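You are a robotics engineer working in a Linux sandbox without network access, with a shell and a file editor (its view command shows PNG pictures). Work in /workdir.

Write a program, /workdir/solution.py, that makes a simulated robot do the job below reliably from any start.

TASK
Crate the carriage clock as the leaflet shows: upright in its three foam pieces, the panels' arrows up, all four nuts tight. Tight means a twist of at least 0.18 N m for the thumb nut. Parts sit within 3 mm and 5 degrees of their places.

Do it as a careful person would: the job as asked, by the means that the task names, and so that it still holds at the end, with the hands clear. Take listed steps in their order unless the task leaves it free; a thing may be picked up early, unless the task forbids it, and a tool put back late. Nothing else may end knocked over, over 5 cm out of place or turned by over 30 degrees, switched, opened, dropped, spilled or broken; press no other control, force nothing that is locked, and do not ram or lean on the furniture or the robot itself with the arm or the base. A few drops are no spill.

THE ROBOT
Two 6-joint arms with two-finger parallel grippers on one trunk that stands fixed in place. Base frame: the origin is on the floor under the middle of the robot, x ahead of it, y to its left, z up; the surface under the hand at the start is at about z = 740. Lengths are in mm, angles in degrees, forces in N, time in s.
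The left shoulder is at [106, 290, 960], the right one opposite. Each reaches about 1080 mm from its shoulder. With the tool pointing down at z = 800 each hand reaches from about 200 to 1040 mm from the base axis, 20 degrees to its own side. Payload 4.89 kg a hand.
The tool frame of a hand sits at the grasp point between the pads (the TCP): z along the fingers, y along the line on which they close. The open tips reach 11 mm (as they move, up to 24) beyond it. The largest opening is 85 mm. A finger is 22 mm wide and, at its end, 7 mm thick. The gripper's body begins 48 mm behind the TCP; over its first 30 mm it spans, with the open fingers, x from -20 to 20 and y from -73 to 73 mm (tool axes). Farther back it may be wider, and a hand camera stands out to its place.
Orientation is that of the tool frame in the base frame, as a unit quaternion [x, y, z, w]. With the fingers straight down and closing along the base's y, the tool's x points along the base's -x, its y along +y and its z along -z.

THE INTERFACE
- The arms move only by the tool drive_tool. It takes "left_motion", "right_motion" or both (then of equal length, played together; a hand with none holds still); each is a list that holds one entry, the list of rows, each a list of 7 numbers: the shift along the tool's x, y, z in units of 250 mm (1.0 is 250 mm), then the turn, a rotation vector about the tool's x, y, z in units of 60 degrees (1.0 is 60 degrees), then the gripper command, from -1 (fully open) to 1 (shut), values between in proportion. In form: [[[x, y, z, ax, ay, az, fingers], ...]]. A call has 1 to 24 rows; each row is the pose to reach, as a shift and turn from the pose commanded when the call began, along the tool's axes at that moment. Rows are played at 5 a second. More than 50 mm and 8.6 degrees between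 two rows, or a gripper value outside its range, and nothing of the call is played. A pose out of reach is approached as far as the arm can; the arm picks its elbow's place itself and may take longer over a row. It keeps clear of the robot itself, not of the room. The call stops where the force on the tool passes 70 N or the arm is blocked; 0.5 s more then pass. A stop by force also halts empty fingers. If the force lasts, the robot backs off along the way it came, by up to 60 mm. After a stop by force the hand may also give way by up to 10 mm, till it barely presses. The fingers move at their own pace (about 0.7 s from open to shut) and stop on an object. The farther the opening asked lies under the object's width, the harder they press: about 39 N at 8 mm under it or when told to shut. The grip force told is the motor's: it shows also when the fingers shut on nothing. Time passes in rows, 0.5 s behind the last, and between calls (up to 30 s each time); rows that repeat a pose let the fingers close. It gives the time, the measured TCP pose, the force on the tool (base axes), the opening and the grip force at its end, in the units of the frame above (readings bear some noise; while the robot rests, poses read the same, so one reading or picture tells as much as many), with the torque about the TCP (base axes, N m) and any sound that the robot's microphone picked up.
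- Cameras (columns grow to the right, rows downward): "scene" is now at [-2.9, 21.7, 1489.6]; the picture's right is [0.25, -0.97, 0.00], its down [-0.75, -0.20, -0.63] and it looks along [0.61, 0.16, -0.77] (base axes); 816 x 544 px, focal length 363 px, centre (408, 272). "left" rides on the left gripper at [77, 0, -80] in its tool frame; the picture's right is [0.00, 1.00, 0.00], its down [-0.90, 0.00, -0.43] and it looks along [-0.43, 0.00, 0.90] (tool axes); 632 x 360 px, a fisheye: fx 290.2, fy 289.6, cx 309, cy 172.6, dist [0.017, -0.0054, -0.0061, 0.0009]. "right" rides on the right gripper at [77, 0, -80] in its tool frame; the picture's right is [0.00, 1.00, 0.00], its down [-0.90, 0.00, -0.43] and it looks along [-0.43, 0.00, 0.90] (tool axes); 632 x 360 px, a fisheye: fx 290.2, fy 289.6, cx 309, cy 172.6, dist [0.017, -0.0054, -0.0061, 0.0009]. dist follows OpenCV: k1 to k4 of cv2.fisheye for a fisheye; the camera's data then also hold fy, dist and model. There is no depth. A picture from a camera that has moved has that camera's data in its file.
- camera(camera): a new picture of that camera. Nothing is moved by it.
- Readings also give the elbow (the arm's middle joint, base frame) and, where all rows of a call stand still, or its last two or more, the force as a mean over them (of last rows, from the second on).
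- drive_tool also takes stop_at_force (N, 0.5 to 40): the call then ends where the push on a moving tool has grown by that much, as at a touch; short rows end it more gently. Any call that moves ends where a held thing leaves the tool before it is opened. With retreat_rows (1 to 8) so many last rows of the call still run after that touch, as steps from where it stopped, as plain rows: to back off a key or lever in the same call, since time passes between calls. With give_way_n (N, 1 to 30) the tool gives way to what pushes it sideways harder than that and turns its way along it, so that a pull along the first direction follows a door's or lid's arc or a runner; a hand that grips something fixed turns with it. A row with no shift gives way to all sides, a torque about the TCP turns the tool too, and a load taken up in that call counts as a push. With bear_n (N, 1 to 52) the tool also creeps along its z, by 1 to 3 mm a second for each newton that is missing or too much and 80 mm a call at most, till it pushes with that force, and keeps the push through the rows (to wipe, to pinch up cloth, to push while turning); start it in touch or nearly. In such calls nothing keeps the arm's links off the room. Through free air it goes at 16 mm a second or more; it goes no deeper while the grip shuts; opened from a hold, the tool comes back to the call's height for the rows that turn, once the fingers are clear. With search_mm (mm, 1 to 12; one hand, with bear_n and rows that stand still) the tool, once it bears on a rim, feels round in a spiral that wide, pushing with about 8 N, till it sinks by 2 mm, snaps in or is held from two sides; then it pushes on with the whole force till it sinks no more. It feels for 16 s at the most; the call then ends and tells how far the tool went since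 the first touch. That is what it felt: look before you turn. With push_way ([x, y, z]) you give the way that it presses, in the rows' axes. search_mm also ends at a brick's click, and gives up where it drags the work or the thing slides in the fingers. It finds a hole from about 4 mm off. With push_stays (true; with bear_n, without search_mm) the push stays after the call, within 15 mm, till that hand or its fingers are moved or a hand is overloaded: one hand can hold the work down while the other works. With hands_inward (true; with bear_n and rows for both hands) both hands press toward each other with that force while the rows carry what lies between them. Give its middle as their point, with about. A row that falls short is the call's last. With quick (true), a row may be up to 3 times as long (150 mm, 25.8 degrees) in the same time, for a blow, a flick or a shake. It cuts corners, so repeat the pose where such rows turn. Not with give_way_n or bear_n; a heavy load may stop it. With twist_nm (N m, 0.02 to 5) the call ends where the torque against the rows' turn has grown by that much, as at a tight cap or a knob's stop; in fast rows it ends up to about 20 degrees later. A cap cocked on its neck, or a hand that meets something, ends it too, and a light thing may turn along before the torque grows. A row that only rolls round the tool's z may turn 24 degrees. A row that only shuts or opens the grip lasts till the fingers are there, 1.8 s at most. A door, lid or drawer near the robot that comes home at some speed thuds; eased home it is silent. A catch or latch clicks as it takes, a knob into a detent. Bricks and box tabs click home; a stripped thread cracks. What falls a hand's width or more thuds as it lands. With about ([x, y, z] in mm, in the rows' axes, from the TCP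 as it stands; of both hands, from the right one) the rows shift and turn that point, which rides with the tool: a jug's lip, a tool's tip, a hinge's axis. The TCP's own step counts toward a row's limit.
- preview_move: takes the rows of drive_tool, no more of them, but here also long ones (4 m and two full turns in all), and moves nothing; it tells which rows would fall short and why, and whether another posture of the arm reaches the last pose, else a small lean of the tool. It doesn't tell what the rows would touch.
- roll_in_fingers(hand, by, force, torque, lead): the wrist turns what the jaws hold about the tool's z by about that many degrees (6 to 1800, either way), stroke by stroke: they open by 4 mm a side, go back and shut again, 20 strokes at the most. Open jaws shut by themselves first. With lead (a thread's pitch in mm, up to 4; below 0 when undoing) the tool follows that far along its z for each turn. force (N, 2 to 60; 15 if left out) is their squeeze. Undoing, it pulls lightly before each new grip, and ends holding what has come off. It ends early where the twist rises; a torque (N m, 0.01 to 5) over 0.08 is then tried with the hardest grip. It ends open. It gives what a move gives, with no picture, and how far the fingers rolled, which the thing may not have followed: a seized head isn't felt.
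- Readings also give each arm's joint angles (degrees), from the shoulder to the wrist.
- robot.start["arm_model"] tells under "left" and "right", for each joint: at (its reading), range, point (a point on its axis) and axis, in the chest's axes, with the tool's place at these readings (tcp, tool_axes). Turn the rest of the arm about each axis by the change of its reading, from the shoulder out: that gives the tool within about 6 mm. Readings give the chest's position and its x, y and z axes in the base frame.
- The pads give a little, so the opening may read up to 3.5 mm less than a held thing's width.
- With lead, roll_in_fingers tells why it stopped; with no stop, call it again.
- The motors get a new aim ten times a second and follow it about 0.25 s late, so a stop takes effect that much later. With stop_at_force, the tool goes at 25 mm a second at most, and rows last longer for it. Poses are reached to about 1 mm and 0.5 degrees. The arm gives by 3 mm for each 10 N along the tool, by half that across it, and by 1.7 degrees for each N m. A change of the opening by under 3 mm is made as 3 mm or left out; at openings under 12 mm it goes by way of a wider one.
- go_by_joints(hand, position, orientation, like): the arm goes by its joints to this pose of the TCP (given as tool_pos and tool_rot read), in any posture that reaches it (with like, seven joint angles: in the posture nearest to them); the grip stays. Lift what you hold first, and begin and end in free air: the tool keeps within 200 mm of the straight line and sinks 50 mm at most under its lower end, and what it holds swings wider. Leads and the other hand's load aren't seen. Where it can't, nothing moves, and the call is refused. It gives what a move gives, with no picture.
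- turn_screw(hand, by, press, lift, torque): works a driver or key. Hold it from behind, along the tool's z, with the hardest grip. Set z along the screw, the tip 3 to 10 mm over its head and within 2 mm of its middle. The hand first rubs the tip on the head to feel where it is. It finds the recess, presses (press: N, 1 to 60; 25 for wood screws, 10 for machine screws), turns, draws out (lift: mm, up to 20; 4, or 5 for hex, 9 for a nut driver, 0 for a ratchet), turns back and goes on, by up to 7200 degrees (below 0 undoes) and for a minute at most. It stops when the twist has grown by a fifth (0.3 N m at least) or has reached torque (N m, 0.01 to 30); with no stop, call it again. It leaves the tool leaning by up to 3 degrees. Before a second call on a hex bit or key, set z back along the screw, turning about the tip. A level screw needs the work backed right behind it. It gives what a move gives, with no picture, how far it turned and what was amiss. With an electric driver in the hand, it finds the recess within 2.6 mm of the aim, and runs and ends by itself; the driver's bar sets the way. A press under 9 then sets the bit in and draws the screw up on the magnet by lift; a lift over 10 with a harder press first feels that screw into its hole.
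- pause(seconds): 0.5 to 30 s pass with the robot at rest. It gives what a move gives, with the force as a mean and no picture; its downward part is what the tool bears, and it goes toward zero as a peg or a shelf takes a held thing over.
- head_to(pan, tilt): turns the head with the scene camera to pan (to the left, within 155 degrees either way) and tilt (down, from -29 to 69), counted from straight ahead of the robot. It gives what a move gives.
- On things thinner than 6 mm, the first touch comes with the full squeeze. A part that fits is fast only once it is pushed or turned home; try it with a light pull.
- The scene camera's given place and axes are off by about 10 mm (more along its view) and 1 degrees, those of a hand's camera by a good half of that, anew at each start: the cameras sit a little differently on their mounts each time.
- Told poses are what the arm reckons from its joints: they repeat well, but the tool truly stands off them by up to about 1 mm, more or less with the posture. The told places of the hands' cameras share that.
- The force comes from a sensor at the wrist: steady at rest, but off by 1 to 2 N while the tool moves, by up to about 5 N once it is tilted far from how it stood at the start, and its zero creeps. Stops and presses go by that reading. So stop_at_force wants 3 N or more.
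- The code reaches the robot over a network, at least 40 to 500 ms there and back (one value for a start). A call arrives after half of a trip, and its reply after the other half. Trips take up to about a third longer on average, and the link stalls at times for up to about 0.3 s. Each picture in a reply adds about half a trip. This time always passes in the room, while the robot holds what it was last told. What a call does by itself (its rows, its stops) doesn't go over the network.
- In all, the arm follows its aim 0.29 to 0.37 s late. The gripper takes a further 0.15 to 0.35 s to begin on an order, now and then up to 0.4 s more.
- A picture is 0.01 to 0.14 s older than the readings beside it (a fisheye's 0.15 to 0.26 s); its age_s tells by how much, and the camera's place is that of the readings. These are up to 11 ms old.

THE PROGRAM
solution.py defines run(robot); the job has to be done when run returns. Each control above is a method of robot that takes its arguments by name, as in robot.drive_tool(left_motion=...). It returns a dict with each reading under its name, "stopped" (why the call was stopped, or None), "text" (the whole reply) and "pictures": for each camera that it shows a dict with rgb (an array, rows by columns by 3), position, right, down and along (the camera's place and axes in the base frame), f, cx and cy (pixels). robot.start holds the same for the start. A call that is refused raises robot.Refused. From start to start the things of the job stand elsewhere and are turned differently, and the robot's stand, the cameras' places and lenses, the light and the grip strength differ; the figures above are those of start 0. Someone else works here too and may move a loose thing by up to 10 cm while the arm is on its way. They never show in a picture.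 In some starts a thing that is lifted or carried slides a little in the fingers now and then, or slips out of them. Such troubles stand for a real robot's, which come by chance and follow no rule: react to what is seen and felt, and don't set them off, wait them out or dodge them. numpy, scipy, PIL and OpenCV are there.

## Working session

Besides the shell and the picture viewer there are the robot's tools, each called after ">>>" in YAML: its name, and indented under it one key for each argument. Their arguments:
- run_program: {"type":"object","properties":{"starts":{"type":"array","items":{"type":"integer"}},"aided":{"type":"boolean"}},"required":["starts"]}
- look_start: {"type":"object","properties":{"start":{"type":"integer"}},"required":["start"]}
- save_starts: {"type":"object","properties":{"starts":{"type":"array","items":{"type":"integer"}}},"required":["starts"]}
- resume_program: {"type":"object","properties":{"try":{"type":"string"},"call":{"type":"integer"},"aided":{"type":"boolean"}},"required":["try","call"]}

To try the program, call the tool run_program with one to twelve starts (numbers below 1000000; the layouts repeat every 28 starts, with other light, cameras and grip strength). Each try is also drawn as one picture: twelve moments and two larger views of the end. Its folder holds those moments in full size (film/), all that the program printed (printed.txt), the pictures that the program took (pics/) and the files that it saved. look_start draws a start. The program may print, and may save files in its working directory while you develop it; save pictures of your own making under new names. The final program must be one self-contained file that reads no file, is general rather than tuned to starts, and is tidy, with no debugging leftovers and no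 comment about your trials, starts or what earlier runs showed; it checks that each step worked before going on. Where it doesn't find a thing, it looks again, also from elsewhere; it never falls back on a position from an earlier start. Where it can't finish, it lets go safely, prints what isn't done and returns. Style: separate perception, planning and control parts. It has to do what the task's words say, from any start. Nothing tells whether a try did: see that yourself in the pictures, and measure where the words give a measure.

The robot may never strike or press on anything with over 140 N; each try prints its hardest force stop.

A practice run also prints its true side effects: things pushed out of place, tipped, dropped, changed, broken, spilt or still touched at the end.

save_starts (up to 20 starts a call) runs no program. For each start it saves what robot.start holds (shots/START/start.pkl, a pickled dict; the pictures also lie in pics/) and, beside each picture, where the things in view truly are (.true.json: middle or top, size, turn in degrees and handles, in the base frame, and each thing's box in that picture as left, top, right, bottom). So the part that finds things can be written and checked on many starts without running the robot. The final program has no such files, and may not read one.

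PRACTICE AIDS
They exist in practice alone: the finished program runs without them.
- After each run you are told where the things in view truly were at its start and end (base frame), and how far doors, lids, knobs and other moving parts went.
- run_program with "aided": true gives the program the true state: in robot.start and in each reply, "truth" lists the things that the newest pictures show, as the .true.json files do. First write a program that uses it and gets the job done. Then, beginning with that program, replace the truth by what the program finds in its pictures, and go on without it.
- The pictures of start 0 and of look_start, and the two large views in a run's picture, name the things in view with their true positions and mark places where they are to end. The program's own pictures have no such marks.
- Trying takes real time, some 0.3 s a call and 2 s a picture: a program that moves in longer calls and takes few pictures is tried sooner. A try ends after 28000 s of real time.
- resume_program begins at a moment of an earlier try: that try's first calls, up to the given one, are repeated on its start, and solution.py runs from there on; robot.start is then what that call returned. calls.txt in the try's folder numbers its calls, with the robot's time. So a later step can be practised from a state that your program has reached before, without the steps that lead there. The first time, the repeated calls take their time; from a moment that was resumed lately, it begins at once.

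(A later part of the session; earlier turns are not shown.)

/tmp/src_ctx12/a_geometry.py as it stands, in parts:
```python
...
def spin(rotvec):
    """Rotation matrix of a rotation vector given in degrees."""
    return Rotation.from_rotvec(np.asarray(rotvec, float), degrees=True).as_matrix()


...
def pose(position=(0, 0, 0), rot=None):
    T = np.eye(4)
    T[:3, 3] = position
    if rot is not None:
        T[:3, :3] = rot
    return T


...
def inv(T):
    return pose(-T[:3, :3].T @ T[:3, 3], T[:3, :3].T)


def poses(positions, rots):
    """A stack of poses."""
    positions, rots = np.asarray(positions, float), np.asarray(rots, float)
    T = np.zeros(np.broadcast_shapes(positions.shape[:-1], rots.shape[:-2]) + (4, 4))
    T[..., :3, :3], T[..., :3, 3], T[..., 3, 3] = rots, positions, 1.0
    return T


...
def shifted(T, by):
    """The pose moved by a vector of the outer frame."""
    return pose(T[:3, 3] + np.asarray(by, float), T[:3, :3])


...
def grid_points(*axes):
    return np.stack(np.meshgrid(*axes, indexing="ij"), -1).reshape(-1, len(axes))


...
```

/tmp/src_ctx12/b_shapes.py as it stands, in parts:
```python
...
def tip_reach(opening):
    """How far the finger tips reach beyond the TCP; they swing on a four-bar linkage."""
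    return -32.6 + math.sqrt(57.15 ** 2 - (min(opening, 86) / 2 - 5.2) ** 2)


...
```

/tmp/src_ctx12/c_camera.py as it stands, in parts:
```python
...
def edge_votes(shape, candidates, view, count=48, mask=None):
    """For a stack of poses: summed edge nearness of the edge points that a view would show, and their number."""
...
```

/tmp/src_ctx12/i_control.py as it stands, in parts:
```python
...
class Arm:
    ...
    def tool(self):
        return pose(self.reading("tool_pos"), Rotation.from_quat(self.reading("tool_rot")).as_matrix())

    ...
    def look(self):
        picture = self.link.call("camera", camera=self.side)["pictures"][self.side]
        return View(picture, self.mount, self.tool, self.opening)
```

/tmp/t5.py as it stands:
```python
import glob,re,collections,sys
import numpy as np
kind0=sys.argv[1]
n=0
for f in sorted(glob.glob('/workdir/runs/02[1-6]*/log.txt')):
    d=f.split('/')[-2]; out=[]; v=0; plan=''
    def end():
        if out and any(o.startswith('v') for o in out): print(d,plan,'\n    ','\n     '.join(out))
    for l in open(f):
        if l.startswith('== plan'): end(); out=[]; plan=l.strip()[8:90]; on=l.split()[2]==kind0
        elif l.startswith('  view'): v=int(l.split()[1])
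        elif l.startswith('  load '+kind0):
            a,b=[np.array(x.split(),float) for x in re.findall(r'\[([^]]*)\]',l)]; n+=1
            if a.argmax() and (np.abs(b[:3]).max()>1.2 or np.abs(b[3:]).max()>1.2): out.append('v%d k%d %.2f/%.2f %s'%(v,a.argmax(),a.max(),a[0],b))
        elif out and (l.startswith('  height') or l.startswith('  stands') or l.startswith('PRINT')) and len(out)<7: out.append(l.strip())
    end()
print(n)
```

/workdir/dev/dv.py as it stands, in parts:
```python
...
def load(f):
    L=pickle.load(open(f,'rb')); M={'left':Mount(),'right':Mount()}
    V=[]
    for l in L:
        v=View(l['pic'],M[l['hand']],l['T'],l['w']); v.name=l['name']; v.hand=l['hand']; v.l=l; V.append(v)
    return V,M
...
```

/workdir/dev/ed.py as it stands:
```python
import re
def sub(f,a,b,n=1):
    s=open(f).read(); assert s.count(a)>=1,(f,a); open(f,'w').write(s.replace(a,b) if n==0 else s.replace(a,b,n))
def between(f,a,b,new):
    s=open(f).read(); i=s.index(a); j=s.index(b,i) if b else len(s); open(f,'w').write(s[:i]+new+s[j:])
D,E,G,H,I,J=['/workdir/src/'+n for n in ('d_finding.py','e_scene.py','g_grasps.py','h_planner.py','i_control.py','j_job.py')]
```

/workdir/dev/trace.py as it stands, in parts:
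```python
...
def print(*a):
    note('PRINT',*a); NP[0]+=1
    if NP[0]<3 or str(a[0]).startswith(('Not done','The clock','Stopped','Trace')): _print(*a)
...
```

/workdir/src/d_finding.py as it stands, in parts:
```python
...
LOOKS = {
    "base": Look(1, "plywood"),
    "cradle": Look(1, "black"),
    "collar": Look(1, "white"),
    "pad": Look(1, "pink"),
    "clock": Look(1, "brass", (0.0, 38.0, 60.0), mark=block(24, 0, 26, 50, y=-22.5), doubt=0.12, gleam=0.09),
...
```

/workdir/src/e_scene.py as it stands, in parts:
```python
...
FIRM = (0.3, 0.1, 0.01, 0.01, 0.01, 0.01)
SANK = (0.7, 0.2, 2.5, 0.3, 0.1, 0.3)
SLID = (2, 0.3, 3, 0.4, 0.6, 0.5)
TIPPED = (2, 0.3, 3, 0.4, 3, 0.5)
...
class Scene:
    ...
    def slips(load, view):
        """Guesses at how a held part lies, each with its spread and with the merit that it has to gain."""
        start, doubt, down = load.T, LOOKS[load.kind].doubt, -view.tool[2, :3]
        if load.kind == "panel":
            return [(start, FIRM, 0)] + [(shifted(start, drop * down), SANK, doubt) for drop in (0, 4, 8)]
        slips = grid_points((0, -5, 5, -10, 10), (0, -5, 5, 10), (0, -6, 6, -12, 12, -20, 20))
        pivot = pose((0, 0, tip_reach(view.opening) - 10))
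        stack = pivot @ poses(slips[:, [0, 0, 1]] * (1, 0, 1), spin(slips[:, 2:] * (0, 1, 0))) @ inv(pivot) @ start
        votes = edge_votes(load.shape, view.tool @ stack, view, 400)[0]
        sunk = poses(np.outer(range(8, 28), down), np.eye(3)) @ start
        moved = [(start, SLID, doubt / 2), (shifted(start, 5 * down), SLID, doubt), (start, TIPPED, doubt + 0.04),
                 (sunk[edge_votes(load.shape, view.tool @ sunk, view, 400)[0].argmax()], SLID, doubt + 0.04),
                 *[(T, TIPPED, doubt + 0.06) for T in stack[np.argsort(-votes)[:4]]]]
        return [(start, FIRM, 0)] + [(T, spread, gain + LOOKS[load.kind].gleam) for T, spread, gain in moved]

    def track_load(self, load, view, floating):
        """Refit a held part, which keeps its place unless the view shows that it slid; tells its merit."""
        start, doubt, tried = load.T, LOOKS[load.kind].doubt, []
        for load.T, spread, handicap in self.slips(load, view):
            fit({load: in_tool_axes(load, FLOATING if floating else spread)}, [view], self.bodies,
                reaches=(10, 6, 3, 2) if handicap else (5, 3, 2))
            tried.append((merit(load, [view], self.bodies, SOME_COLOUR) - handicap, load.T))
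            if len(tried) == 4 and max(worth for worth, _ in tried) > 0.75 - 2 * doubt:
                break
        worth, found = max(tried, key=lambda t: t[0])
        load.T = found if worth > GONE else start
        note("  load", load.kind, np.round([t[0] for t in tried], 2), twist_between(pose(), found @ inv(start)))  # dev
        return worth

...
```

```bash
cd /workdir; for k in post nut bar; do python3 /tmp/t5.py $k | cut -c1-130; done; grep -n "gleam" src/*.py; W=190 dev/lg 026 115 "view 54" | sed 's/ c\[[^]]*\]//' | sed -n 1,30p | cut -c1-170
```

```text
022_start83 post left slot [ 580 -162  795] tilt 0 lean 0 heading 64 open 48 48 cost 3.13 
     v64 k1 0.84/0.81 [-1.22 -0.07  0.11 -0.11  0.39 -0.04]
     height 0.2
025_start85 post left slot [ 437 -110  803] tilt 0 lean 0 heading 7 open 48 48 cost 3.74 
     v53 k2 0.38/0.16 [-0.56  0.49 23.34 -0.34  0.06  0.11]
     PRINT post the post left the fingers
025_start85 post left slot [ 437 -110  803] tilt 0 lean 0 heading 6 open 48 48 cost 4.44 
     v117 k7 0.10/0.04 [ 1.03 -0.16  9.81  0.38 11.69 -0.13]
     PRINT post the post left the fingers
025_start90 post left slot [580  55 795] tilt 0 lean 0 heading 13 open 48 48 cost 5.67 
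     v53 k4 0.44/0.31 [-0.36 -0.36 24.6   0.25 -0.09 -0.22]
     PRINT post the post left the fingers
025_start90 post left slot [579  55 795] tilt 0 lean 0 heading 14 open 48 48 cost 5.79 
     v114 k5 0.20/0.15 [ 5.    0.75 15.26 -1.52  6.68  0.6 ]
     PRINT post the post left the fingers
025_start91 post right slot [ 594 -190  802] tilt 0 lean 0 heading -45 open 48 48 cost 3.32 
     v134 k4 0.16/0.05 [-3.78 -0.44 22.47  0.71 -0.38 -0.18]
     PRINT post the post left the fingers
025_start92 post right slot [ 397 -274  795] tilt 0 lean 0 heading 3 open 48 48 cost 1.76 
     v52 k1 0.07/0.05 [-2.98 -0.94  4.63  0.6  -0.21 -0.47]
     PRINT post the post left the fingers
     PRINT RESULT post 2 NO PLAN [([527, -421, 760], 89, 0.49)]
025_start92 post right slot [ 465 -261  802] tilt 0 lean 0 heading 87 open 48 48 cost 3.07 
     v137 k5 0.12/0.06 [-10.34   0.03   1.41   0.07  20.12  -0.06]
     PRINT post the post left the fingers
025_start94 post left slot [349 -96 794] tilt 0 lean 0 heading 91 open 48 48 cost 2.64 
     v58 k1 0.29/0.18 [-3.09 -0.12  0.03  0.05 -0.35 -0.13]
     PRINT post the post left the fingers
025_start94 post left slot [350 -96 794] tilt 0 lean 0 heading 94 open 48 48 cost 2.69 
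     v67 k1 0.84/0.82 [-1.26 -0.24  0.36 -0.25  0.42  0.05]
     PRINT RESULT post 1 ok (tilt 0)
026_start113 post left slot [ 438 -110  803] tilt 0 lean 0 heading 97 open 48 48 cost 3.17 
     v53 k1 0.83/0.60 [-0.83  0.03  2.94  0.04  0.67  0.13]
     height -0.71
026_start115 post left slot [594 -80 803] tilt 0 lean 0 heading -69 open 48 48 cost 4.08 
     v57 k1 0.56/0.48 [-3.15  0.05  3.23 -0.03 -0.36 -0.21]
     height 34.84
     height 35.54
     v58 k1 0.45/0.39 [-2.38 -0.03 -1.76  0.28 -0.52 -0.29]
     height 24.78
     height 27.68
     PRINT post: the post left the fingers
026_start115 post left slot [748  71 909] tilt 0 lean 0 heading -0 open 48 48 cost 2.99 
     v74 k1 0.49/0.39 [-0.54  0.09 -5.89 -0.68 -0.17  0.06]
     PRINT post: the post left the fingers
026_start115 post left slot [755  70 910] tilt 0 lean 0 heading 1 open 48 48 cost 3.07 
     v87 k1 0.86/0.48 [-0.4   0.33 -2.29  0.63 -0.06  0.09]
     height 76.0
     height 66.9
     height 63.8
     height 63.9
     v88 k1 0.63/0.59 [-0.3   0.03 -1.59 -0.24 -0.32 -0.13]
     height 55.18
     v89 k6 0.51/0.45 [  1.99   0.21 -12.12   0.08  -5.81  -0.16]
     v90 k1 0.61/0.60 [ 0.38  0.06 -0.41  0.05  1.69 -0.26]
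     v92 k1 0.56/0.43 [-4.64 -0.04 -0.01  0.62 -0.22 -0.26]
     v93 k1 0.56/0.44 [-1.11  0.09 -5.95 -0.45 -0.15 -0.09]
026_start135 post left slot [ 362 -155  795] tilt 0 lean 0 heading -4 open 48 48 cost 2.69 
     v55 k4 0.53/0.09 [-0.32 -1.79 22.94  0.26 -0.89 -1.04]
     PRINT post: the post left the fingers
026_start139 post left slot [349 -30 795] tilt 0 lean 0 heading 84 open 48 48 cost 1.59 
     v47 k1 0.74/0.72 [-1.33 -0.16  0.34 -0.2   0.26 -0.06]
     height 3.2
     height 3.2
     v50 k1 0.73/0.43 [-0.19  0.05  3.03  0.26  0.13  0.08]
275
022_start74 nut left slot [500 -16 747] tilt 0 lean 0 heading -6 open 44 44 cost 3.83 
     v178 k1 0.70/0.68 [-1.34 -0.02  1.    0.04  0.21  0.  ]
     height 14.81
022_start82 nut left bench [500. 320. 740.] [482 258 747] tilt 0 lean 15 heading 74 open 44 44 
     v163 k1 0.72/0.65 [-2.22 -0.18  1.89  0.09  0.12 -0.  ]
     stands [ 0.77 -0.26 -2.96]
022_start82 nut left slot [500 320 748] tilt 0 lean 0 heading -0 open 44 44 cost 1.51 
     v167 k1 0.72/0.71 [-1.51 -0.13  1.04  0.07  0.02  0.  ]
     height 3.5
022_start82 nut left slot [580 320 748] tilt 0 lean 0 heading 0 open 44 44 cost 1.11 
     v177 k1 0.62/0.60 [-1.57 -0.16  1.14  0.09 -0.05 -0.01]
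     height 14.25
022_start82 nut left slot [655 395 747] tilt 0 lean 0 heading -35 open 44 44 cost 2.17 
     v208 k1 0.67/0.66 [-1.43 -0.14  1.13  0.05  0.04 -0.  ]
     height 15.43
     PRINT The clock is crated.
022_start83 nut left slot [561 440 747] tilt 0 lean 0 heading 34 open 44 44 cost 1.26 
     v135 k1 0.72/0.70 [-1.23 -0.01  1.26 -0.01  0.07  0.  ]
     height 7.83
022_start83 nut left bench [520. 400. 740.] [401 116 746] tilt 0 lean -15 heading 1 open 44 44 
     v163 k1 0.75/0.74 [-1.22 -0.01  1.16  0.02  0.09 -0.01]
     stands [ 0.12 -0.26 -1.04]
022_start83 nut left slot [520 400 748] tilt 0 lean 0 heading 0 open 44 44 cost 1.07 
     v167 k1 0.73/0.70 [-1.66  0.05  1.25 -0.01  0.06  0.  ]
     height 16.75
     PRINT The clock is crated.
022_start86 nut left slot [446 -69 747] tilt 0 lean 0 heading -13 open 44 44 cost 3.56 
     v153 k1 0.65/0.62 [-1.47  0.04  1.47 -0.01 -0.03  0.  ]
     height 16.04
022_start86 nut left slot [398  53 747] tilt 0 lean 0 heading 18 open 44 44 cost 3.56 
     v159 k1 0.77/0.76 [-1.44 -0.03  1.15 -0.    0.02  0.  ]
     height 16.85
022_start86 nut left slot [433 107 747] tilt 0 lean 0 heading -38 open 44 44 cost 2.85 
     v166 k1 0.71/0.70 [-1.05  0.02  1.36 -0.01  0.1  -0.  ]
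     height 4.14
022_start86 nut left slot [580 220 748] tilt 0 lean 0 heading 0 open 44 44 cost 1.8 
     v175 k1 0.70/0.68 [-1.72  0.    1.26  0.01  0.14  0.  ]
     height 3.98
     PRINT The clock is crated.
025_start85 nut left slot [433 199 746] tilt 0 lean 0 heading -1 open 44 44 cost 0.94 
     v74 k1 0.70/0.68 [-1.71  0.03  1.24  0.01  0.05 -0.  ]
     PRINT RESULT nut 1 ok (tilt 0)
025_start91 nut left slot [728 153 748] tilt 0 lean 0 heading -36 open 44 44 cost 2.31 
     v83 k1 0.64/0.62 [-1.29 -0.02  1.05  0.03  0.05 -0.  ]
     PRINT RESULT nut 1 ok (tilt 0)
025_start94 nut left slot [331 131 746] tilt 0 lean 0 heading 1 open 44 44 cost 0.56 
     v70 k6 0.21/0.00 [ 13.39  -0.15  13.74   0.1  -19.58  -0.06]
     PRINT nut the nut left the fingers
026_start119 nut left slot [499  18 747] tilt 0 lean 0 heading 10 open 44 44 cost 5.33 
     v145 k1 0.61/0.60 [-0.96  0.07  1.22  0.02 -0.01 -0.  ]
     height 14.6
026_start136 nut right slot [452 -96 747] tilt 0 lean 0 heading 64 open 44 44 cost 4.98 
     v156 k1 0.65/0.64 [-1.09 -0.05  1.41  0.06 -0.02  0.  ]
     height 13.94
026_start136 nut left slot [500 200 748] tilt 0 lean 0 heading 15 open 44 44 cost 1.55 
     v172 k1 0.72/0.71 [-1.3  -0.    0.97  0.03 -0.   -0.  ]
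     height 14.24
026_start139 nut left slot [488 397 746] tilt 0 lean 0 heading 16 open 44 44 cost 1.18 
     v136 k1 0.75/0.70 [-1.84 -0.06  1.32  0.03 -0.03 -0.  ]
     height 15.93
96
022_start83 bar left slot [536   6 746] tilt 0 lean 0 heading 86 open 42 42 cost 8.02 
     v114 k2 0.12/0.08 [-0.38  0.09  6.08 -0.07 -0.08  0.28]
     PRINT bar: the bar left the fingers
025_start85 bar left slot [579 -90 746] tilt 0 lean 0 heading 90 open 42 42 cost 7.59 
     v41 k7 0.42/0.04 [  4.5    1.13  22.1   -0.71 -27.5    1.9 ]
     PRINT bar the bar left the fingers
025_start87 bar left slot [749 -42 745] tilt 0 lean 0 heading 87 open 42 42 cost 10.92 
     v42 k5 0.27/0.08 [ 0.51 -0.3   2.84  0.19 29.34  0.73]
     PRINT bar the bar left the fingers
025_start90 bar right slot [ 729 -141  746] tilt 0 lean 0 heading 90 open 42 42 cost 7.01 
     v40 k4 0.29/0.04 [-0.91  0.73 48.56 -0.56 -0.71  0.73]
     PRINT bar the bar left the fingers
025_start91 bar right slot [ 732 -187  746] tilt 0 lean 0 heading -82 open 42 42 cost 4.86 
     v49 k6 0.22/0.20 [ 2.13 -1.02 14.45  0.74 27.01  1.19]
     PRINT bar the bar left the fingers
025_start92 bar right slot [ 638 -240  745] tilt 0 lean 0 heading 90 open 32 42 cost 7.79 
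     v40 k4 0.75/0.13 [ 9.60e-01 -4.00e-02  4.16e+01  6.00e-02 -3.00e-01 -2.80e+00]
     PRINT bar the bar left the fingers
025_start94 bar left slot [552 -37 745] tilt 0 lean -15 heading 89 open 32 42 cost 35.83 
     v49 k4 0.32/0.05 [ 8.060e+00 -5.700e-01  3.072e+01  3.200e-01 -3.000e-02 -1.510e+00]
     PRINT bar the bar left the fingers
     PRINT RESULT bar 2 NO PLAN [([552, -86, 745], 0, 0.83)]
026_start113 bar left slot [637 -90 745] tilt 0 lean 0 heading 90 open 42 42 cost 8.96 
     v143 k1 0.87/0.74 [-1.22 -0.03  0.45  0.04  0.11  0.34]
     height -0.49
85
src/d_finding.py:82:    gleam: float = 0.0       # and how much more right before the camera
src/d_finding.py:91:    "clock": Look(1, "brass", (0.0, 38.0, 60.0), mark=block(24, 0, 26, 50, y=-22.5), doubt=0.12, gleam=0.09),
src/e_scene.py:176:        return [(start, FIRM, 0)] + [(T, spread, gain + LOOKS[load.kind].gleam) for T, spread, gain in moved]
  view 54 l
  load post [0.85 0.84 0.82 0.78] [-0.08 -0.03 -0.   -0.    0.   -0.  ]
  crate [0.76] 620 [ 0.73 -0.04  0.47 -0.01 -0.01  0.01]
  off 1.21 [ -0.16  -0.58 -12.28]
   #126 drive l saf=5 2 t 325.1 [743.4 76.7 1037.8] F[-0.9 0.1 -0.7] w 30.0 41.4   e[-0.0 0.6 -0.2] a0.3
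  view 55 l
  load post [0.85 0.84 0.83 0.79] [ 0.01  0.01 -0.   -0.    0.    0.  ]
  crate [0.76] 625 [-0.16 -0.21  0.4  -0.01 -0.01 -0.28]
  off 1.42 [-0.47 -0.79  0.13]
   #128 drive l saf=9 17 t 331.8 [742.6 76.4 963.2] F[0.1 -0.2 3.0] w 30.0 41.5 r14 (left hand): TOUCH  
  height 82.27
   #129 drive l saf=9 20 t 334.2 [743.8 75.8 944.5] F[1.3 -0.5 3.5] w 30.0 41.2 r2 (left hand): TOUCH  
  height 63.57
   #130 drive l saf=9 19 t 335.5 [743.4 75.6 944.5] F[0.3 -0.5 1.6] w 30.0 41.0 r1 (left hand): TOUCH  
  height 63.57
  view 56 l
  load post [0.61 0.61 0.59 0.56 0.51 0.59 0.54 0.48 0.55] [-1.11  0.11  1.63  0.08  0.35 -0.2 ]
   #132 drive l saf=9 9 t 338.4 [743.3 75.4 947.1] F[-0.2 -0.6 3.6] w 30.0 40.7 r5 (left hand): TOUCH  
   #133 drive l saf=9 7 t 340.1 [743.1 75.4 946.1] F[0.1 0.5 0.6] w 30.0 40.7 r4 (left hand): TOUCH  
  peck 9.1
   #134 drive l saf=9 9 t 342.4 [744.2 75.3 946.2] F[0.0 0.0 1.3] w 30.0 40.5 r6 (left hand): TOUCH  
   #135 drive l saf=9 7 t 344.8 [745.1 76.8 938.9] F[0.4 -1.2 4.9] w 30.0 40.9   e[0.7 0.5 1.9] a0.4
  peck 1.9
   #136 drive l saf=9 19 t 346.2 [745.1 76.5 938.5] F[-0.1 0.3 2.0] w 30.0 41.2 r1 (left hand): TOUCH  
  height 55.96
   #137 drive l saf=9 19 t 348.5 [744.6 76.1 925.5] F[0.7 -0.2 6.8] w 30.0 40.1 r4 (left hand): TOUCH  
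  height 42.96
   #138 drive l saf=9 19 t 349.8 [744.2 76.1 925.3] F[-0.5 -0.3 5.3] w 30.0 40.5 r1 (left hand): TOUCH  
  height 42.76
  view 57 l
```

```bash
cd /workdir; dev/py dev/tload.py 026 clock > /tmp/clock_old.txt 2>&1 & dev/py dev/tload.py 026 post > /tmp/post_old.txt 2>&1; wait; cat > /tmp/e.py <<'E'
from ed import *
between(E,'''        start, doubt, down = load.T, LOOKS[load.kind].doubt, -view.tool[2, :3]
''','''    def track_load(''','''        start, look, down = load.T, LOOKS[load.kind], -view.tool[2, :3]
        doubt = look.doubt
        sunk = poses(np.outer(np.r_[-30:-5, 8:28], down), np.eye(3)) @ start
        sunk = sunk[edge_votes(load.shape, view.tool @ sunk, view, 400)[0].argmax()]
        if load.kind in ("panel", "clock"):       # the one shows too few edges, the other too many reflections
            return [(start, FIRM, 0)] + [(shifted(start, drop * down), SANK, doubt + look.gleam) for drop in (0, 4, 8)]
        slips = grid_points((0, -5, 5, -10, 10), (0, -5, 5, 10), (0, -6, 6, -12, 12, -20, 20))
        pivot = pose((0, 0, tip_reach(view.opening) - 10))
        stack = pivot @ poses(slips[:, [0, 0, 1]] * (1, 0, 1), spin(slips[:, 2:] * (0, 1, 0))) @ inv(pivot) @ start
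        votes = edge_votes(load.shape, view.tool @ stack, view, 400)[0]
        return [(start, FIRM, 0), (start, SLID, doubt / 2), (shifted(start, 5 * down), SLID, doubt),
                (start, TIPPED, doubt + 0.04), (sunk, SLID, doubt + 0.04),
                *[(T, TIPPED, doubt + 0.06) for T in stack[np.argsort(-votes)[:4]]]]

''')
E
dev/py /tmp/e.py; dev/py dev/tload.py 026 clock > /tmp/clock_new.txt 2>&1 & dev/py dev/tload.py 026 post > /tmp/post_new.txt 2>&1; wait; cut -c1-150 /tmp/clock_new.txt; diff /tmp/post_old.txt /tmp/post_new.txt | cut -c1-150
```

```text
113 v39 [0.62 0.42 0.42 0.23] new [ 0.1 -0.1  0.   0.   0.  -0. ] old [ 0.1 -0.1  0.   0.   0.   0. ]
113 v40 [0.46 0.29 0.49 0.48] new [-0.6 -0.2  5.3  0.2 -0.  -0. ] old [-0.6 -0.3  5.4  0.2 -0.1 -0. ]
113 v41 [0.57 0.36 0.36 0.35] new [-0.6 -0.2  5.3  0.2 -0.  -0. ] old [-0.6 -0.2  5.4  0.2 -0.1 -0. ]

115 v34 [0.49 0.39 0.35 0.35] new [ 0.3 -0.1 -0.   0.  -0.  -0. ] old [ 0.3 -0.1 -0.   0.   0.   0. ]
115 v35 [0.58 0.41 0.4  0.39] new [ 0.2 -0.1 -0.   0.  -0.  -0. ] old [ 0.2 -0.1 -0.  -0.  -0.  -0. ]
115 v36 [0.51 0.3  0.31 0.31] new [ 0.2 -0.1 -0.   0.  -0.  -0. ] old [ 0.2 -0.1 -0.   0.  -0.   0. ]

118 v38 [0.55 0.41 0.37 0.36] new [ 0.2 -0.  -0.  -0.  -0.   0. ] old [ 0.2 -0.   0.   0.   0.   0. ]
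118 v39 [0.58 0.45 0.41 0.43] new [ 0.3 -0.   0.  -0.  -0.   0. ] old [ 0.3 -0.   0.  -0.  -0.  -0. ]
118 v40 [0.47 0.32 0.32 0.09] new [ 0.3 -0.1  0.   0.  -0.  -0. ] old [ 0.3 -0.1  0.   0.  -0.  -0. ]

119 v42 [0.53 0.43 0.43 0.22] new [ 0.2 -0.1  0.   0.  -0.  -0. ] old [ 0.2 -0.1 -0.   0.   0.   0. ]
119 v43 [0.6  0.4  0.4  0.08] new [ 0.3 -0.1  0.   0.  -0.  -0. ] old [ 0.3 -0.1  0.  -0.  -0.  -0. ]
119 v44 [0.42 0.26 0.26 0.02] new [ 0.3 -0.1  0.   0.  -0.  -0. ] old [ 0.3 -0.1  0.   0.   0.  -0. ]

120 v34 [0.54 0.42 0.42 0.39] new [-0.6 -0.1 -0.   0.   0.  -0. ] old [-0.6 -0.1  0.   0.   0.   0. ]
120 v35 [0.55 0.37 0.37 0.32] new [-0.5 -0.1  0.   0.  -0.   0. ] old [-0.5 -0.1  0.  -0.  -0.   0. ]
120 v36 [0.46 0.32 0.33 0.21] new [-0.4 -0.   0.  -0.   0.   0. ] old [-0.4 -0.   0.  -0.   0.   0. ]

122 v39 [0.58 0.39 0.39 0.23] new [ 0.1  0.1  0.  -0.  -0.   0. ] old [0.1 0.1 0.  0.  0.  0. ]
122 v40 [0.6  0.41 0.41 0.1 ] new [ 0.1  0.1  0.  -0.  -0.   0. ] old [ 0.1  0.1  0.  -0.  -0.   0. ]
122 v41 [0.51 0.31 0.31 0.06] new [ 0.1  0.2  0.  -0.  -0.   0. ] old [ 0.1  0.2  0.  -0.  -0.   0. ]

124 v34 [0.54 0.31 0.31 0.39] new [ 0.6 -0.  -0.   0.   0.  -0. ] old [ 0.6 -0.   0.   0.   0.   0. ]
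124 v35 [0.5  0.44 0.44 0.44] new [ 0.9  0.  -0.  -0.   0.  -0. ] old [ 0.9  0.  -0.  -0.   0.   0. ]
124 v36 [0.37 0.35 0.36 0.36] new [ 1. -0. -0.  0.  0. -0.] old [-0.4 -0.3  3.1  0.4 -1.6 -0.2]
124 v37 [0.4  0.35 0.35 0.35] new [ 1.  -0.1 -0.   0.   0.  -0. ] old [-0.4 -0.3  3.1  0.4 -1.6 -0.2]
124 v38 [0.41 0.27 0.27 0.24] new [ 0.3 -0.2 -0.   0.   0.  -0. ] old [-1.4 -0.9  2.7  1.2 -0.2 -0.2]
124 v39 [0.37 0.32 0.3  0.29] new [ 0.3 -0.1 -0.   0.   0.  -0. ] old [-0.9 -0.8  2.7  1.2 -0.2 -0.2]
124 v40 [0.38 0.29 0.3  0.3 ] new [ 0.4 -0.1 -0.   0.   0.  -0. ] old [-0.7 -0.8  2.7  1.2 -0.2 -0.2]
124 v41 [0.4  0.21 0.22 0.06] new [ 0.7 -0.1 -0.   0.   0.  -0. ] old [-1.2 -0.8  2.7  1.2 -0.2 -0.2]

129 v34 [0.65 0.44 0.4  0.39] new [-0.5  0.1 -0.  -0.   0.   0. ] old [-0.5  0.1  0.   0.   0.   0. ]
129 v35 [0.57 0.38 0.35 0.29] new [-0.6  0.1 -0.  -0.   0.   0. ] old [-0.6  0.1  0.  -0.   0.   0. ]
129 v36 [0.48 0.28 0.3  0.3 ] new [-0.6  0.   0.  -0.   0.   0. ] old [-0.6  0.   0.   0.   0.   0. ]

134 v34 [0.51 0.39 0.37 0.2 ] new [ 0.1  0.1  0.  -0.  -0.  -0. ] old [0.1 0.1 0.  0.  0.  0. ]
134 v35 [0.61 0.48 0.49 0.13] new [ 0.5  0.2  0.  -0.  -0.   0. ] old [ 0.5  0.2  0.  -0.  -0.   0. ]
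134 v36 [0.44 0.28 0.28 0.  ] new [ 0.7  0.1  0.  -0.  -0.   0. ] old [ 0.7  0.1  0.  -0.  -0.   0. ]

135 v42 [0.66 0.52 0.52 0.53] new [ 0.1  0.2  0.  -0.  -0.   0. ] old [0.1 0.2 0.  0.  0.  0. ]
135 v43 [0.62 0.42 0.43 0.43] new [-0.   0.2  0.  -0.  -0.   0. ] old [-0.   0.2  0.  -0.  -0.   0. ]
135 v44 [0.47 0.33 0.29 0.29] new [ 0.   0.1  0.  -0.  -0.  -0. ] old [ 0.   0.1  0.   0.  -0.  -0. ]

136 v42 [0.6  0.44 0.42 0.44] new [ 0.6  0.1  0.  -0.  -0.   0. ] old [0.6 0.  0.  0.  0.  0. ]
136 v43 [0.65 0.45 0.42 0.38] new [ 0.3  0.1 -0.   0.  -0.  -0. ] old [ 0.3  0.1 -0.   0.   0.  -0. ]
136 v44 [0.56 0.36 0.36 0.14] new [ 0.3  0.2 -0.   0.  -0.  -0. ] old [ 0.3  0.2 -0.   0.   0.  -0. ]

136 v61 [0.55 0.43 0.44 0.44] new [ 0.3  0.  -0.   0.   0.  -0. ] old [0.3 0.  0.  0.  0.  0. ]
136 v62 [0.56 0.4  0.39 0.4 ] new [ 0.5  0.  -0.   0.   0.  -0. ] old [ 0.5  0.  -0.   0.   0.  -0. ]
136 v63 [0.49 0.32 0.31 0.12] new [ 0.3  0.2 -0.   0.   0.  -0. ] old [ 0.3  0.2 -0.   0.   0.   0. ]

139 v34 [0.53 0.32 0.32 0.22] new [-0.   0.1  0.   0.  -0.  -0. ] old [-0.   0.1  0.   0.   0.   0. ]
139 v35 [0.49 0.3  0.32 0.31] new [-0.2  0.1 -0.  -0.   0.  -0. ] old [-0.2  0.1 -0.  -0.   0.   0. ]
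139 v36 [0.43 0.24 0.23 0.23] new [-0.3  0.1 -0.  -0.   0.  -0. ] old [-0.3  0.1 -0.  -0.   0.  -0. ]
28,31c28,31
< 115 v56 [0.61 0.61 0.6  0.56 0.51 0.6  0.54 0.48 0.55] new [-1.7  0.1  1.5  0.2  0.7 -0.3] old [-1.7  0.1  1.5  0.2  0.7 -0.3]
< 115 v57 [0.48 0.56 0.54 0.51 0.48 0.48 0.46 0.49 0.48] new [-4.8  0.2  4.7  0.2  0.4 -0.5] old [-4.8  0.2  4.7  0.2  0.4 -0.5]
< 115 v58 [0.39 0.45 0.38 0.41 0.32 0.39 0.39 0.35 0.39] new [-7.3  0.2  2.9  0.5 -0.2 -0.8] old [-7.2  0.2  2.9  0.5 -0.2 -0.8]
< 115 v59 [0.38 0.38 0.44 0.33 0.36 0.26 0.27 0.36 0.29] new [-6.6  0.4  2.1  0.  -0.3 -0.8] old [-6.6  0.4  1.9  0.  -0.3 -0.8]
---
> 115 v56 [0.61 0.61 0.6  0.56 0.78 0.6  0.54 0.48 0.55] new [ -3.2   0.  -14.5   0.1   2.   -0.1] old [-1.7  0.1  1.5  0.2  0.7 -0.3]
> 115 v57 [0.51 0.58 0.56 0.57 0.8  0.51 0.6  0.55 0.51] new [ -5.1   0.1 -32.6   0.2   0.8   0.1] old [-4.8  0.2  4.7  0.2  0.4 -0.5]
> 115 v58 [0.45 0.61 0.56 0.59 0.46 0.58 0.53 0.53 0.53] new [ -5.4   0.4 -32.5   0.6  -1.7  -0.4] old [-7.2  0.2  2.9  0.5 -0.2 -0.8]
> 115 v59 [0.42 0.68 0.53 0.64 0.35 0.51 0.28 0.45 0.31] new [ -5.1   0.1 -38.5  -0.1  -1.6  -0.6] old [-6.6  0.4  1.9  0.  -0.3 -0.8]
37,39c37,39
< 115 v72 [0.42 0.59 0.56 0.54 0.34 0.53 0.51 0.5  0.52] new [-2.2  0.1  0.7 -0.   0.2 -0.1] old [-2.2  0.1  0.7 -0.   0.2 -0.1]
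< 115 v73 [0.5  0.5  0.47 0.45 0.4  0.47 0.45 0.45 0.36] new [-3.4  0.2 -0.4  0.2  0.2 -0.3] old [-3.4  0.2 -0.4  0.2  0.2 -0.3]
< 115 v74 [0.39 0.49 0.47 0.44 0.33 0.19 0.38 0.39 0.4 ] new [-4.   0.3 -6.2 -0.5  0.1 -0.2] old [-4.   0.3 -6.3 -0.5  0.1 -0.2]
---
> 115 v72 [0.42 0.59 0.56 0.54 0.8  0.53 0.51 0.5  0.52] new [ -2.3  -0.1 -21.5  -0.1   0.5  -0. ] old [-2.2  0.1  0.7 -0.   0.2 -0.1]
> 115 v73 [0.57 0.63 0.59 0.62 0.79 0.53 0.53 0.5  0.6 ] new [ -3.9   0.2 -33.9   0.1   0.8   0.1] old [-3.4  0.2 -0.4  0.2  0.2 -0.3]
> 115 v74 [0.49 0.68 0.63 0.65 0.46 0.56 0.51 0.52 0.63] new [ -4.    0.1 -37.6  -0.5   0.   -0. ] old [-4.   0.3 -6.3 -0.5  0.1 -0.2]
46,51c46,51
< 115 v88 [0.59 0.63 0.57 0.57 0.51 0.55 0.61 0.55 0.52] new [-1.3 -0.  -3.7 -0.1 -0.3 -0.1] old [-1.3 -0.  -3.7 -0.1 -0.3 -0.1]
< 115 v89 [0.45 0.5  0.46 0.43 0.38 0.39 0.51 0.44 0.47] new [  1.    0.2 -15.9  -0.   -6.   -0.2] old [  1.1   0.2 -15.9  -0.   -6.1  -0.2]
< 115 v90 [0.6  0.61 0.6  0.56 0.56 0.58 0.54 0.54 0.49] new [  0.9   0.3 -16.4  -0.   -4.4  -0.5] old [  1.    0.3 -16.4  -0.   -4.4  -0.5]
< 115 v91 [0.63 0.63 0.62 0.58 0.52 0.56 0.57 0.54 0.56] new [  0.1   0.4 -15.9   0.1  -3.7  -0.6] old [  0.1   0.4 -15.9   0.1  -3.7  -0.6]
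< 115 v92 [0.43 0.56 0.5  0.5  0.46 0.49 0.49 0.48 0.49] new [ -4.5   0.5 -15.9   0.7  -3.9  -0.9] old [ -4.5   0.5 -15.9   0.7  -4.   -0.9]
< 115 v93 [0.43 0.56 0.36 0.51 0.34 0.47 0.4  0.49 0.43] new [ -5.5   0.5 -21.9   0.3  -4.1  -1. ] old [ -5.5   0.5 -21.9   0.3  -4.1  -1. ]
---
> 115 v88 [0.59 0.63 0.57 0.57 0.78 0.55 0.61 0.55 0.52] new [ -2.4  -0.2 -19.5  -0.2   0.7  -0. ] old [-1.3 -0.  -3.7 -0.1 -0.3 -0.1]
> 115 v89 [0.52 0.59 0.56 0.53 0.78 0.58 0.56 0.51 0.34] new [ -3.4   0.1 -36.8  -0.1   0.    0. ] old [  1.1   0.2 -15.9  -0.   -6.1  -0.2]
> 115 v90 [0.86 0.84 0.71 0.79] new [ -3.4   0.1 -36.8  -0.1   0.    0. ] old [  1.    0.3 -16.4  -0.   -4.4  -0.5]
> 115 v91 [0.82 0.84 0.7  0.78] new [ -3.2   0.1 -36.9   0.   -0.3  -0. ] old [  0.1   0.4 -15.9   0.1  -3.7  -0.6]
> 115 v92 [0.48 0.78 0.56 0.75] new [ -4.8   0.5 -38.8   0.6  -2.6  -0.2] old [ -4.5   0.5 -15.9   0.7  -4.   -0.9]
> 115 v93 [0.62 0.83 0.73 0.78] new [ -4.2   0.3 -43.8   0.2  -3.6  -0.1] old [ -5.5   0.5 -21.9   0.3  -4.1  -1. ]
84,85c84,85
< 119 v75 [0.63 0.64 0.43 0.59 0.36 0.57 0.57 0.32 0.18] new [-0.2  0.  -0.   0.2  0.2  0.2] old [-0.2  0.  -0.   0.3  0.2  0.2]
< 119 v76 [0.61 0.66 0.64 0.61 0.27 0.59 0.58 0.17 0.17] new [-0.1  0.1  0.   0.6  0.2  0.1] old [-0.1  0.1  0.   0.6  0.2  0.1]
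---
> 119 v75 [0.63 0.64 0.43 0.59 0.07 0.57 0.57 0.32 0.18] new [-0.2  0.  -0.   0.2  0.2  0.2] old [-0.2  0.  -0.   0.3  0.2  0.2]
> 119 v76 [0.61 0.66 0.64 0.61 0.32 0.59 0.58 0.17 0.17] new [-0.1  0.1  0.   0.6  0.2  0.1] old [-0.1  0.1  0.   0.6  0.2  0.1]
```

```bash
cd /workdir; cat > /tmp/t7.py <<'E'
import glob,re
import numpy as np
rows=[]
for f in sorted(glob.glob('/workdir/runs/0[12][0-9]*/log.txt')):
    d=f.split('/')[-2]; c=cr=None; H=[]; kind=None
    for l in open(f):
        if l.startswith('  seated collar') or l.startswith('  seated cradle'):
            v=np.array(re.findall(r'\[([^]]*)\]',l)[-1].split(),float)
            if 'collar' in l: c=v
            else: cr=v
        if l.startswith('== plan'): kind=l.split()[2]
        if l.startswith('  height') and kind=='post' and float(l.split()[1])>5: H.append(round(float(l.split()[1])))
    if c is not None and cr is not None:
        r=lambda v:np.abs(v[:2]).max()+1.1*abs(v[5])
        rows.append((r(c),d,np.round(c[[0,1,5]],1),round(r(cr),1),H[:8]))
for r in sorted(rows,key=lambda r:r[0]): print('%.2f'%r[0],*r[1:])
E
python3 /tmp/t7.py
```

```text
Traceback (most recent call last):
  File "/tmp/t7.py", line 8, in <module>
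    v=np.array(re.findall(r'\[([^]]*)\]',l)[-1].split(),float)
ValueError: could not convert string to float: 'np.float64(0.2)'
```

```bash
cd /workdir; sed -i "s/0\[12\]\[0-9\]\*/02[1-6]*/" /tmp/t7.py; sed -i "s/if l.startswith('  seated collar') or l.startswith('  seated cradle'):/if (l.startswith('  seated collar') or l.startswith('  seated cradle')) and 'np.' not in l:/" /tmp/t7.py; python3 /tmp/t7.py
```

```text
0.29 026_start113 [0.2 0.1 0.1] 0.4 []
0.36 026_start136 [-0.2 -0.2 -0.2] 0.9 []
0.41 026_start135 [ 0.1 -0.2 -0.2] 0.7 []
0.46 022_start83 [-0.3 -0.1  0.2] 0.4 []
0.59 022_start79 [-0.2 -0.  -0.3] 1.0 []
0.65 026_start122 [0.  0.6 0.1] 0.5 [8]
0.70 026_start118 [-0.2  0.1 -0.5] 0.9 []
0.88 022_start74 [-0.4  0.5  0.3] 0.5 []
0.95 022_start86 [-0.6  0.3  0.3] 0.7 []
0.98 026_start129 [-0.4  0.2 -0.5] 1.3 []
1.08 022_start82 [1.  0.6 0. ] 0.3 []
1.13 026_start139 [-1.1  0.9  0. ] 0.8 []
1.21 026_start119 [0.9 0.8 0.3] 0.6 []
1.25 026_start134 [0.8 0.3 0.4] 0.6 []
1.29 026_start115 [-0.2  1.   0.2] 0.6 [82, 64, 64, 56, 43, 43, 35, 36]
1.44 026_start120 [-1.1  0.1  0.3] 0.5 []
1.49 026_start124 [ 0.6 -1.1 -0.4] 0.7 []
```

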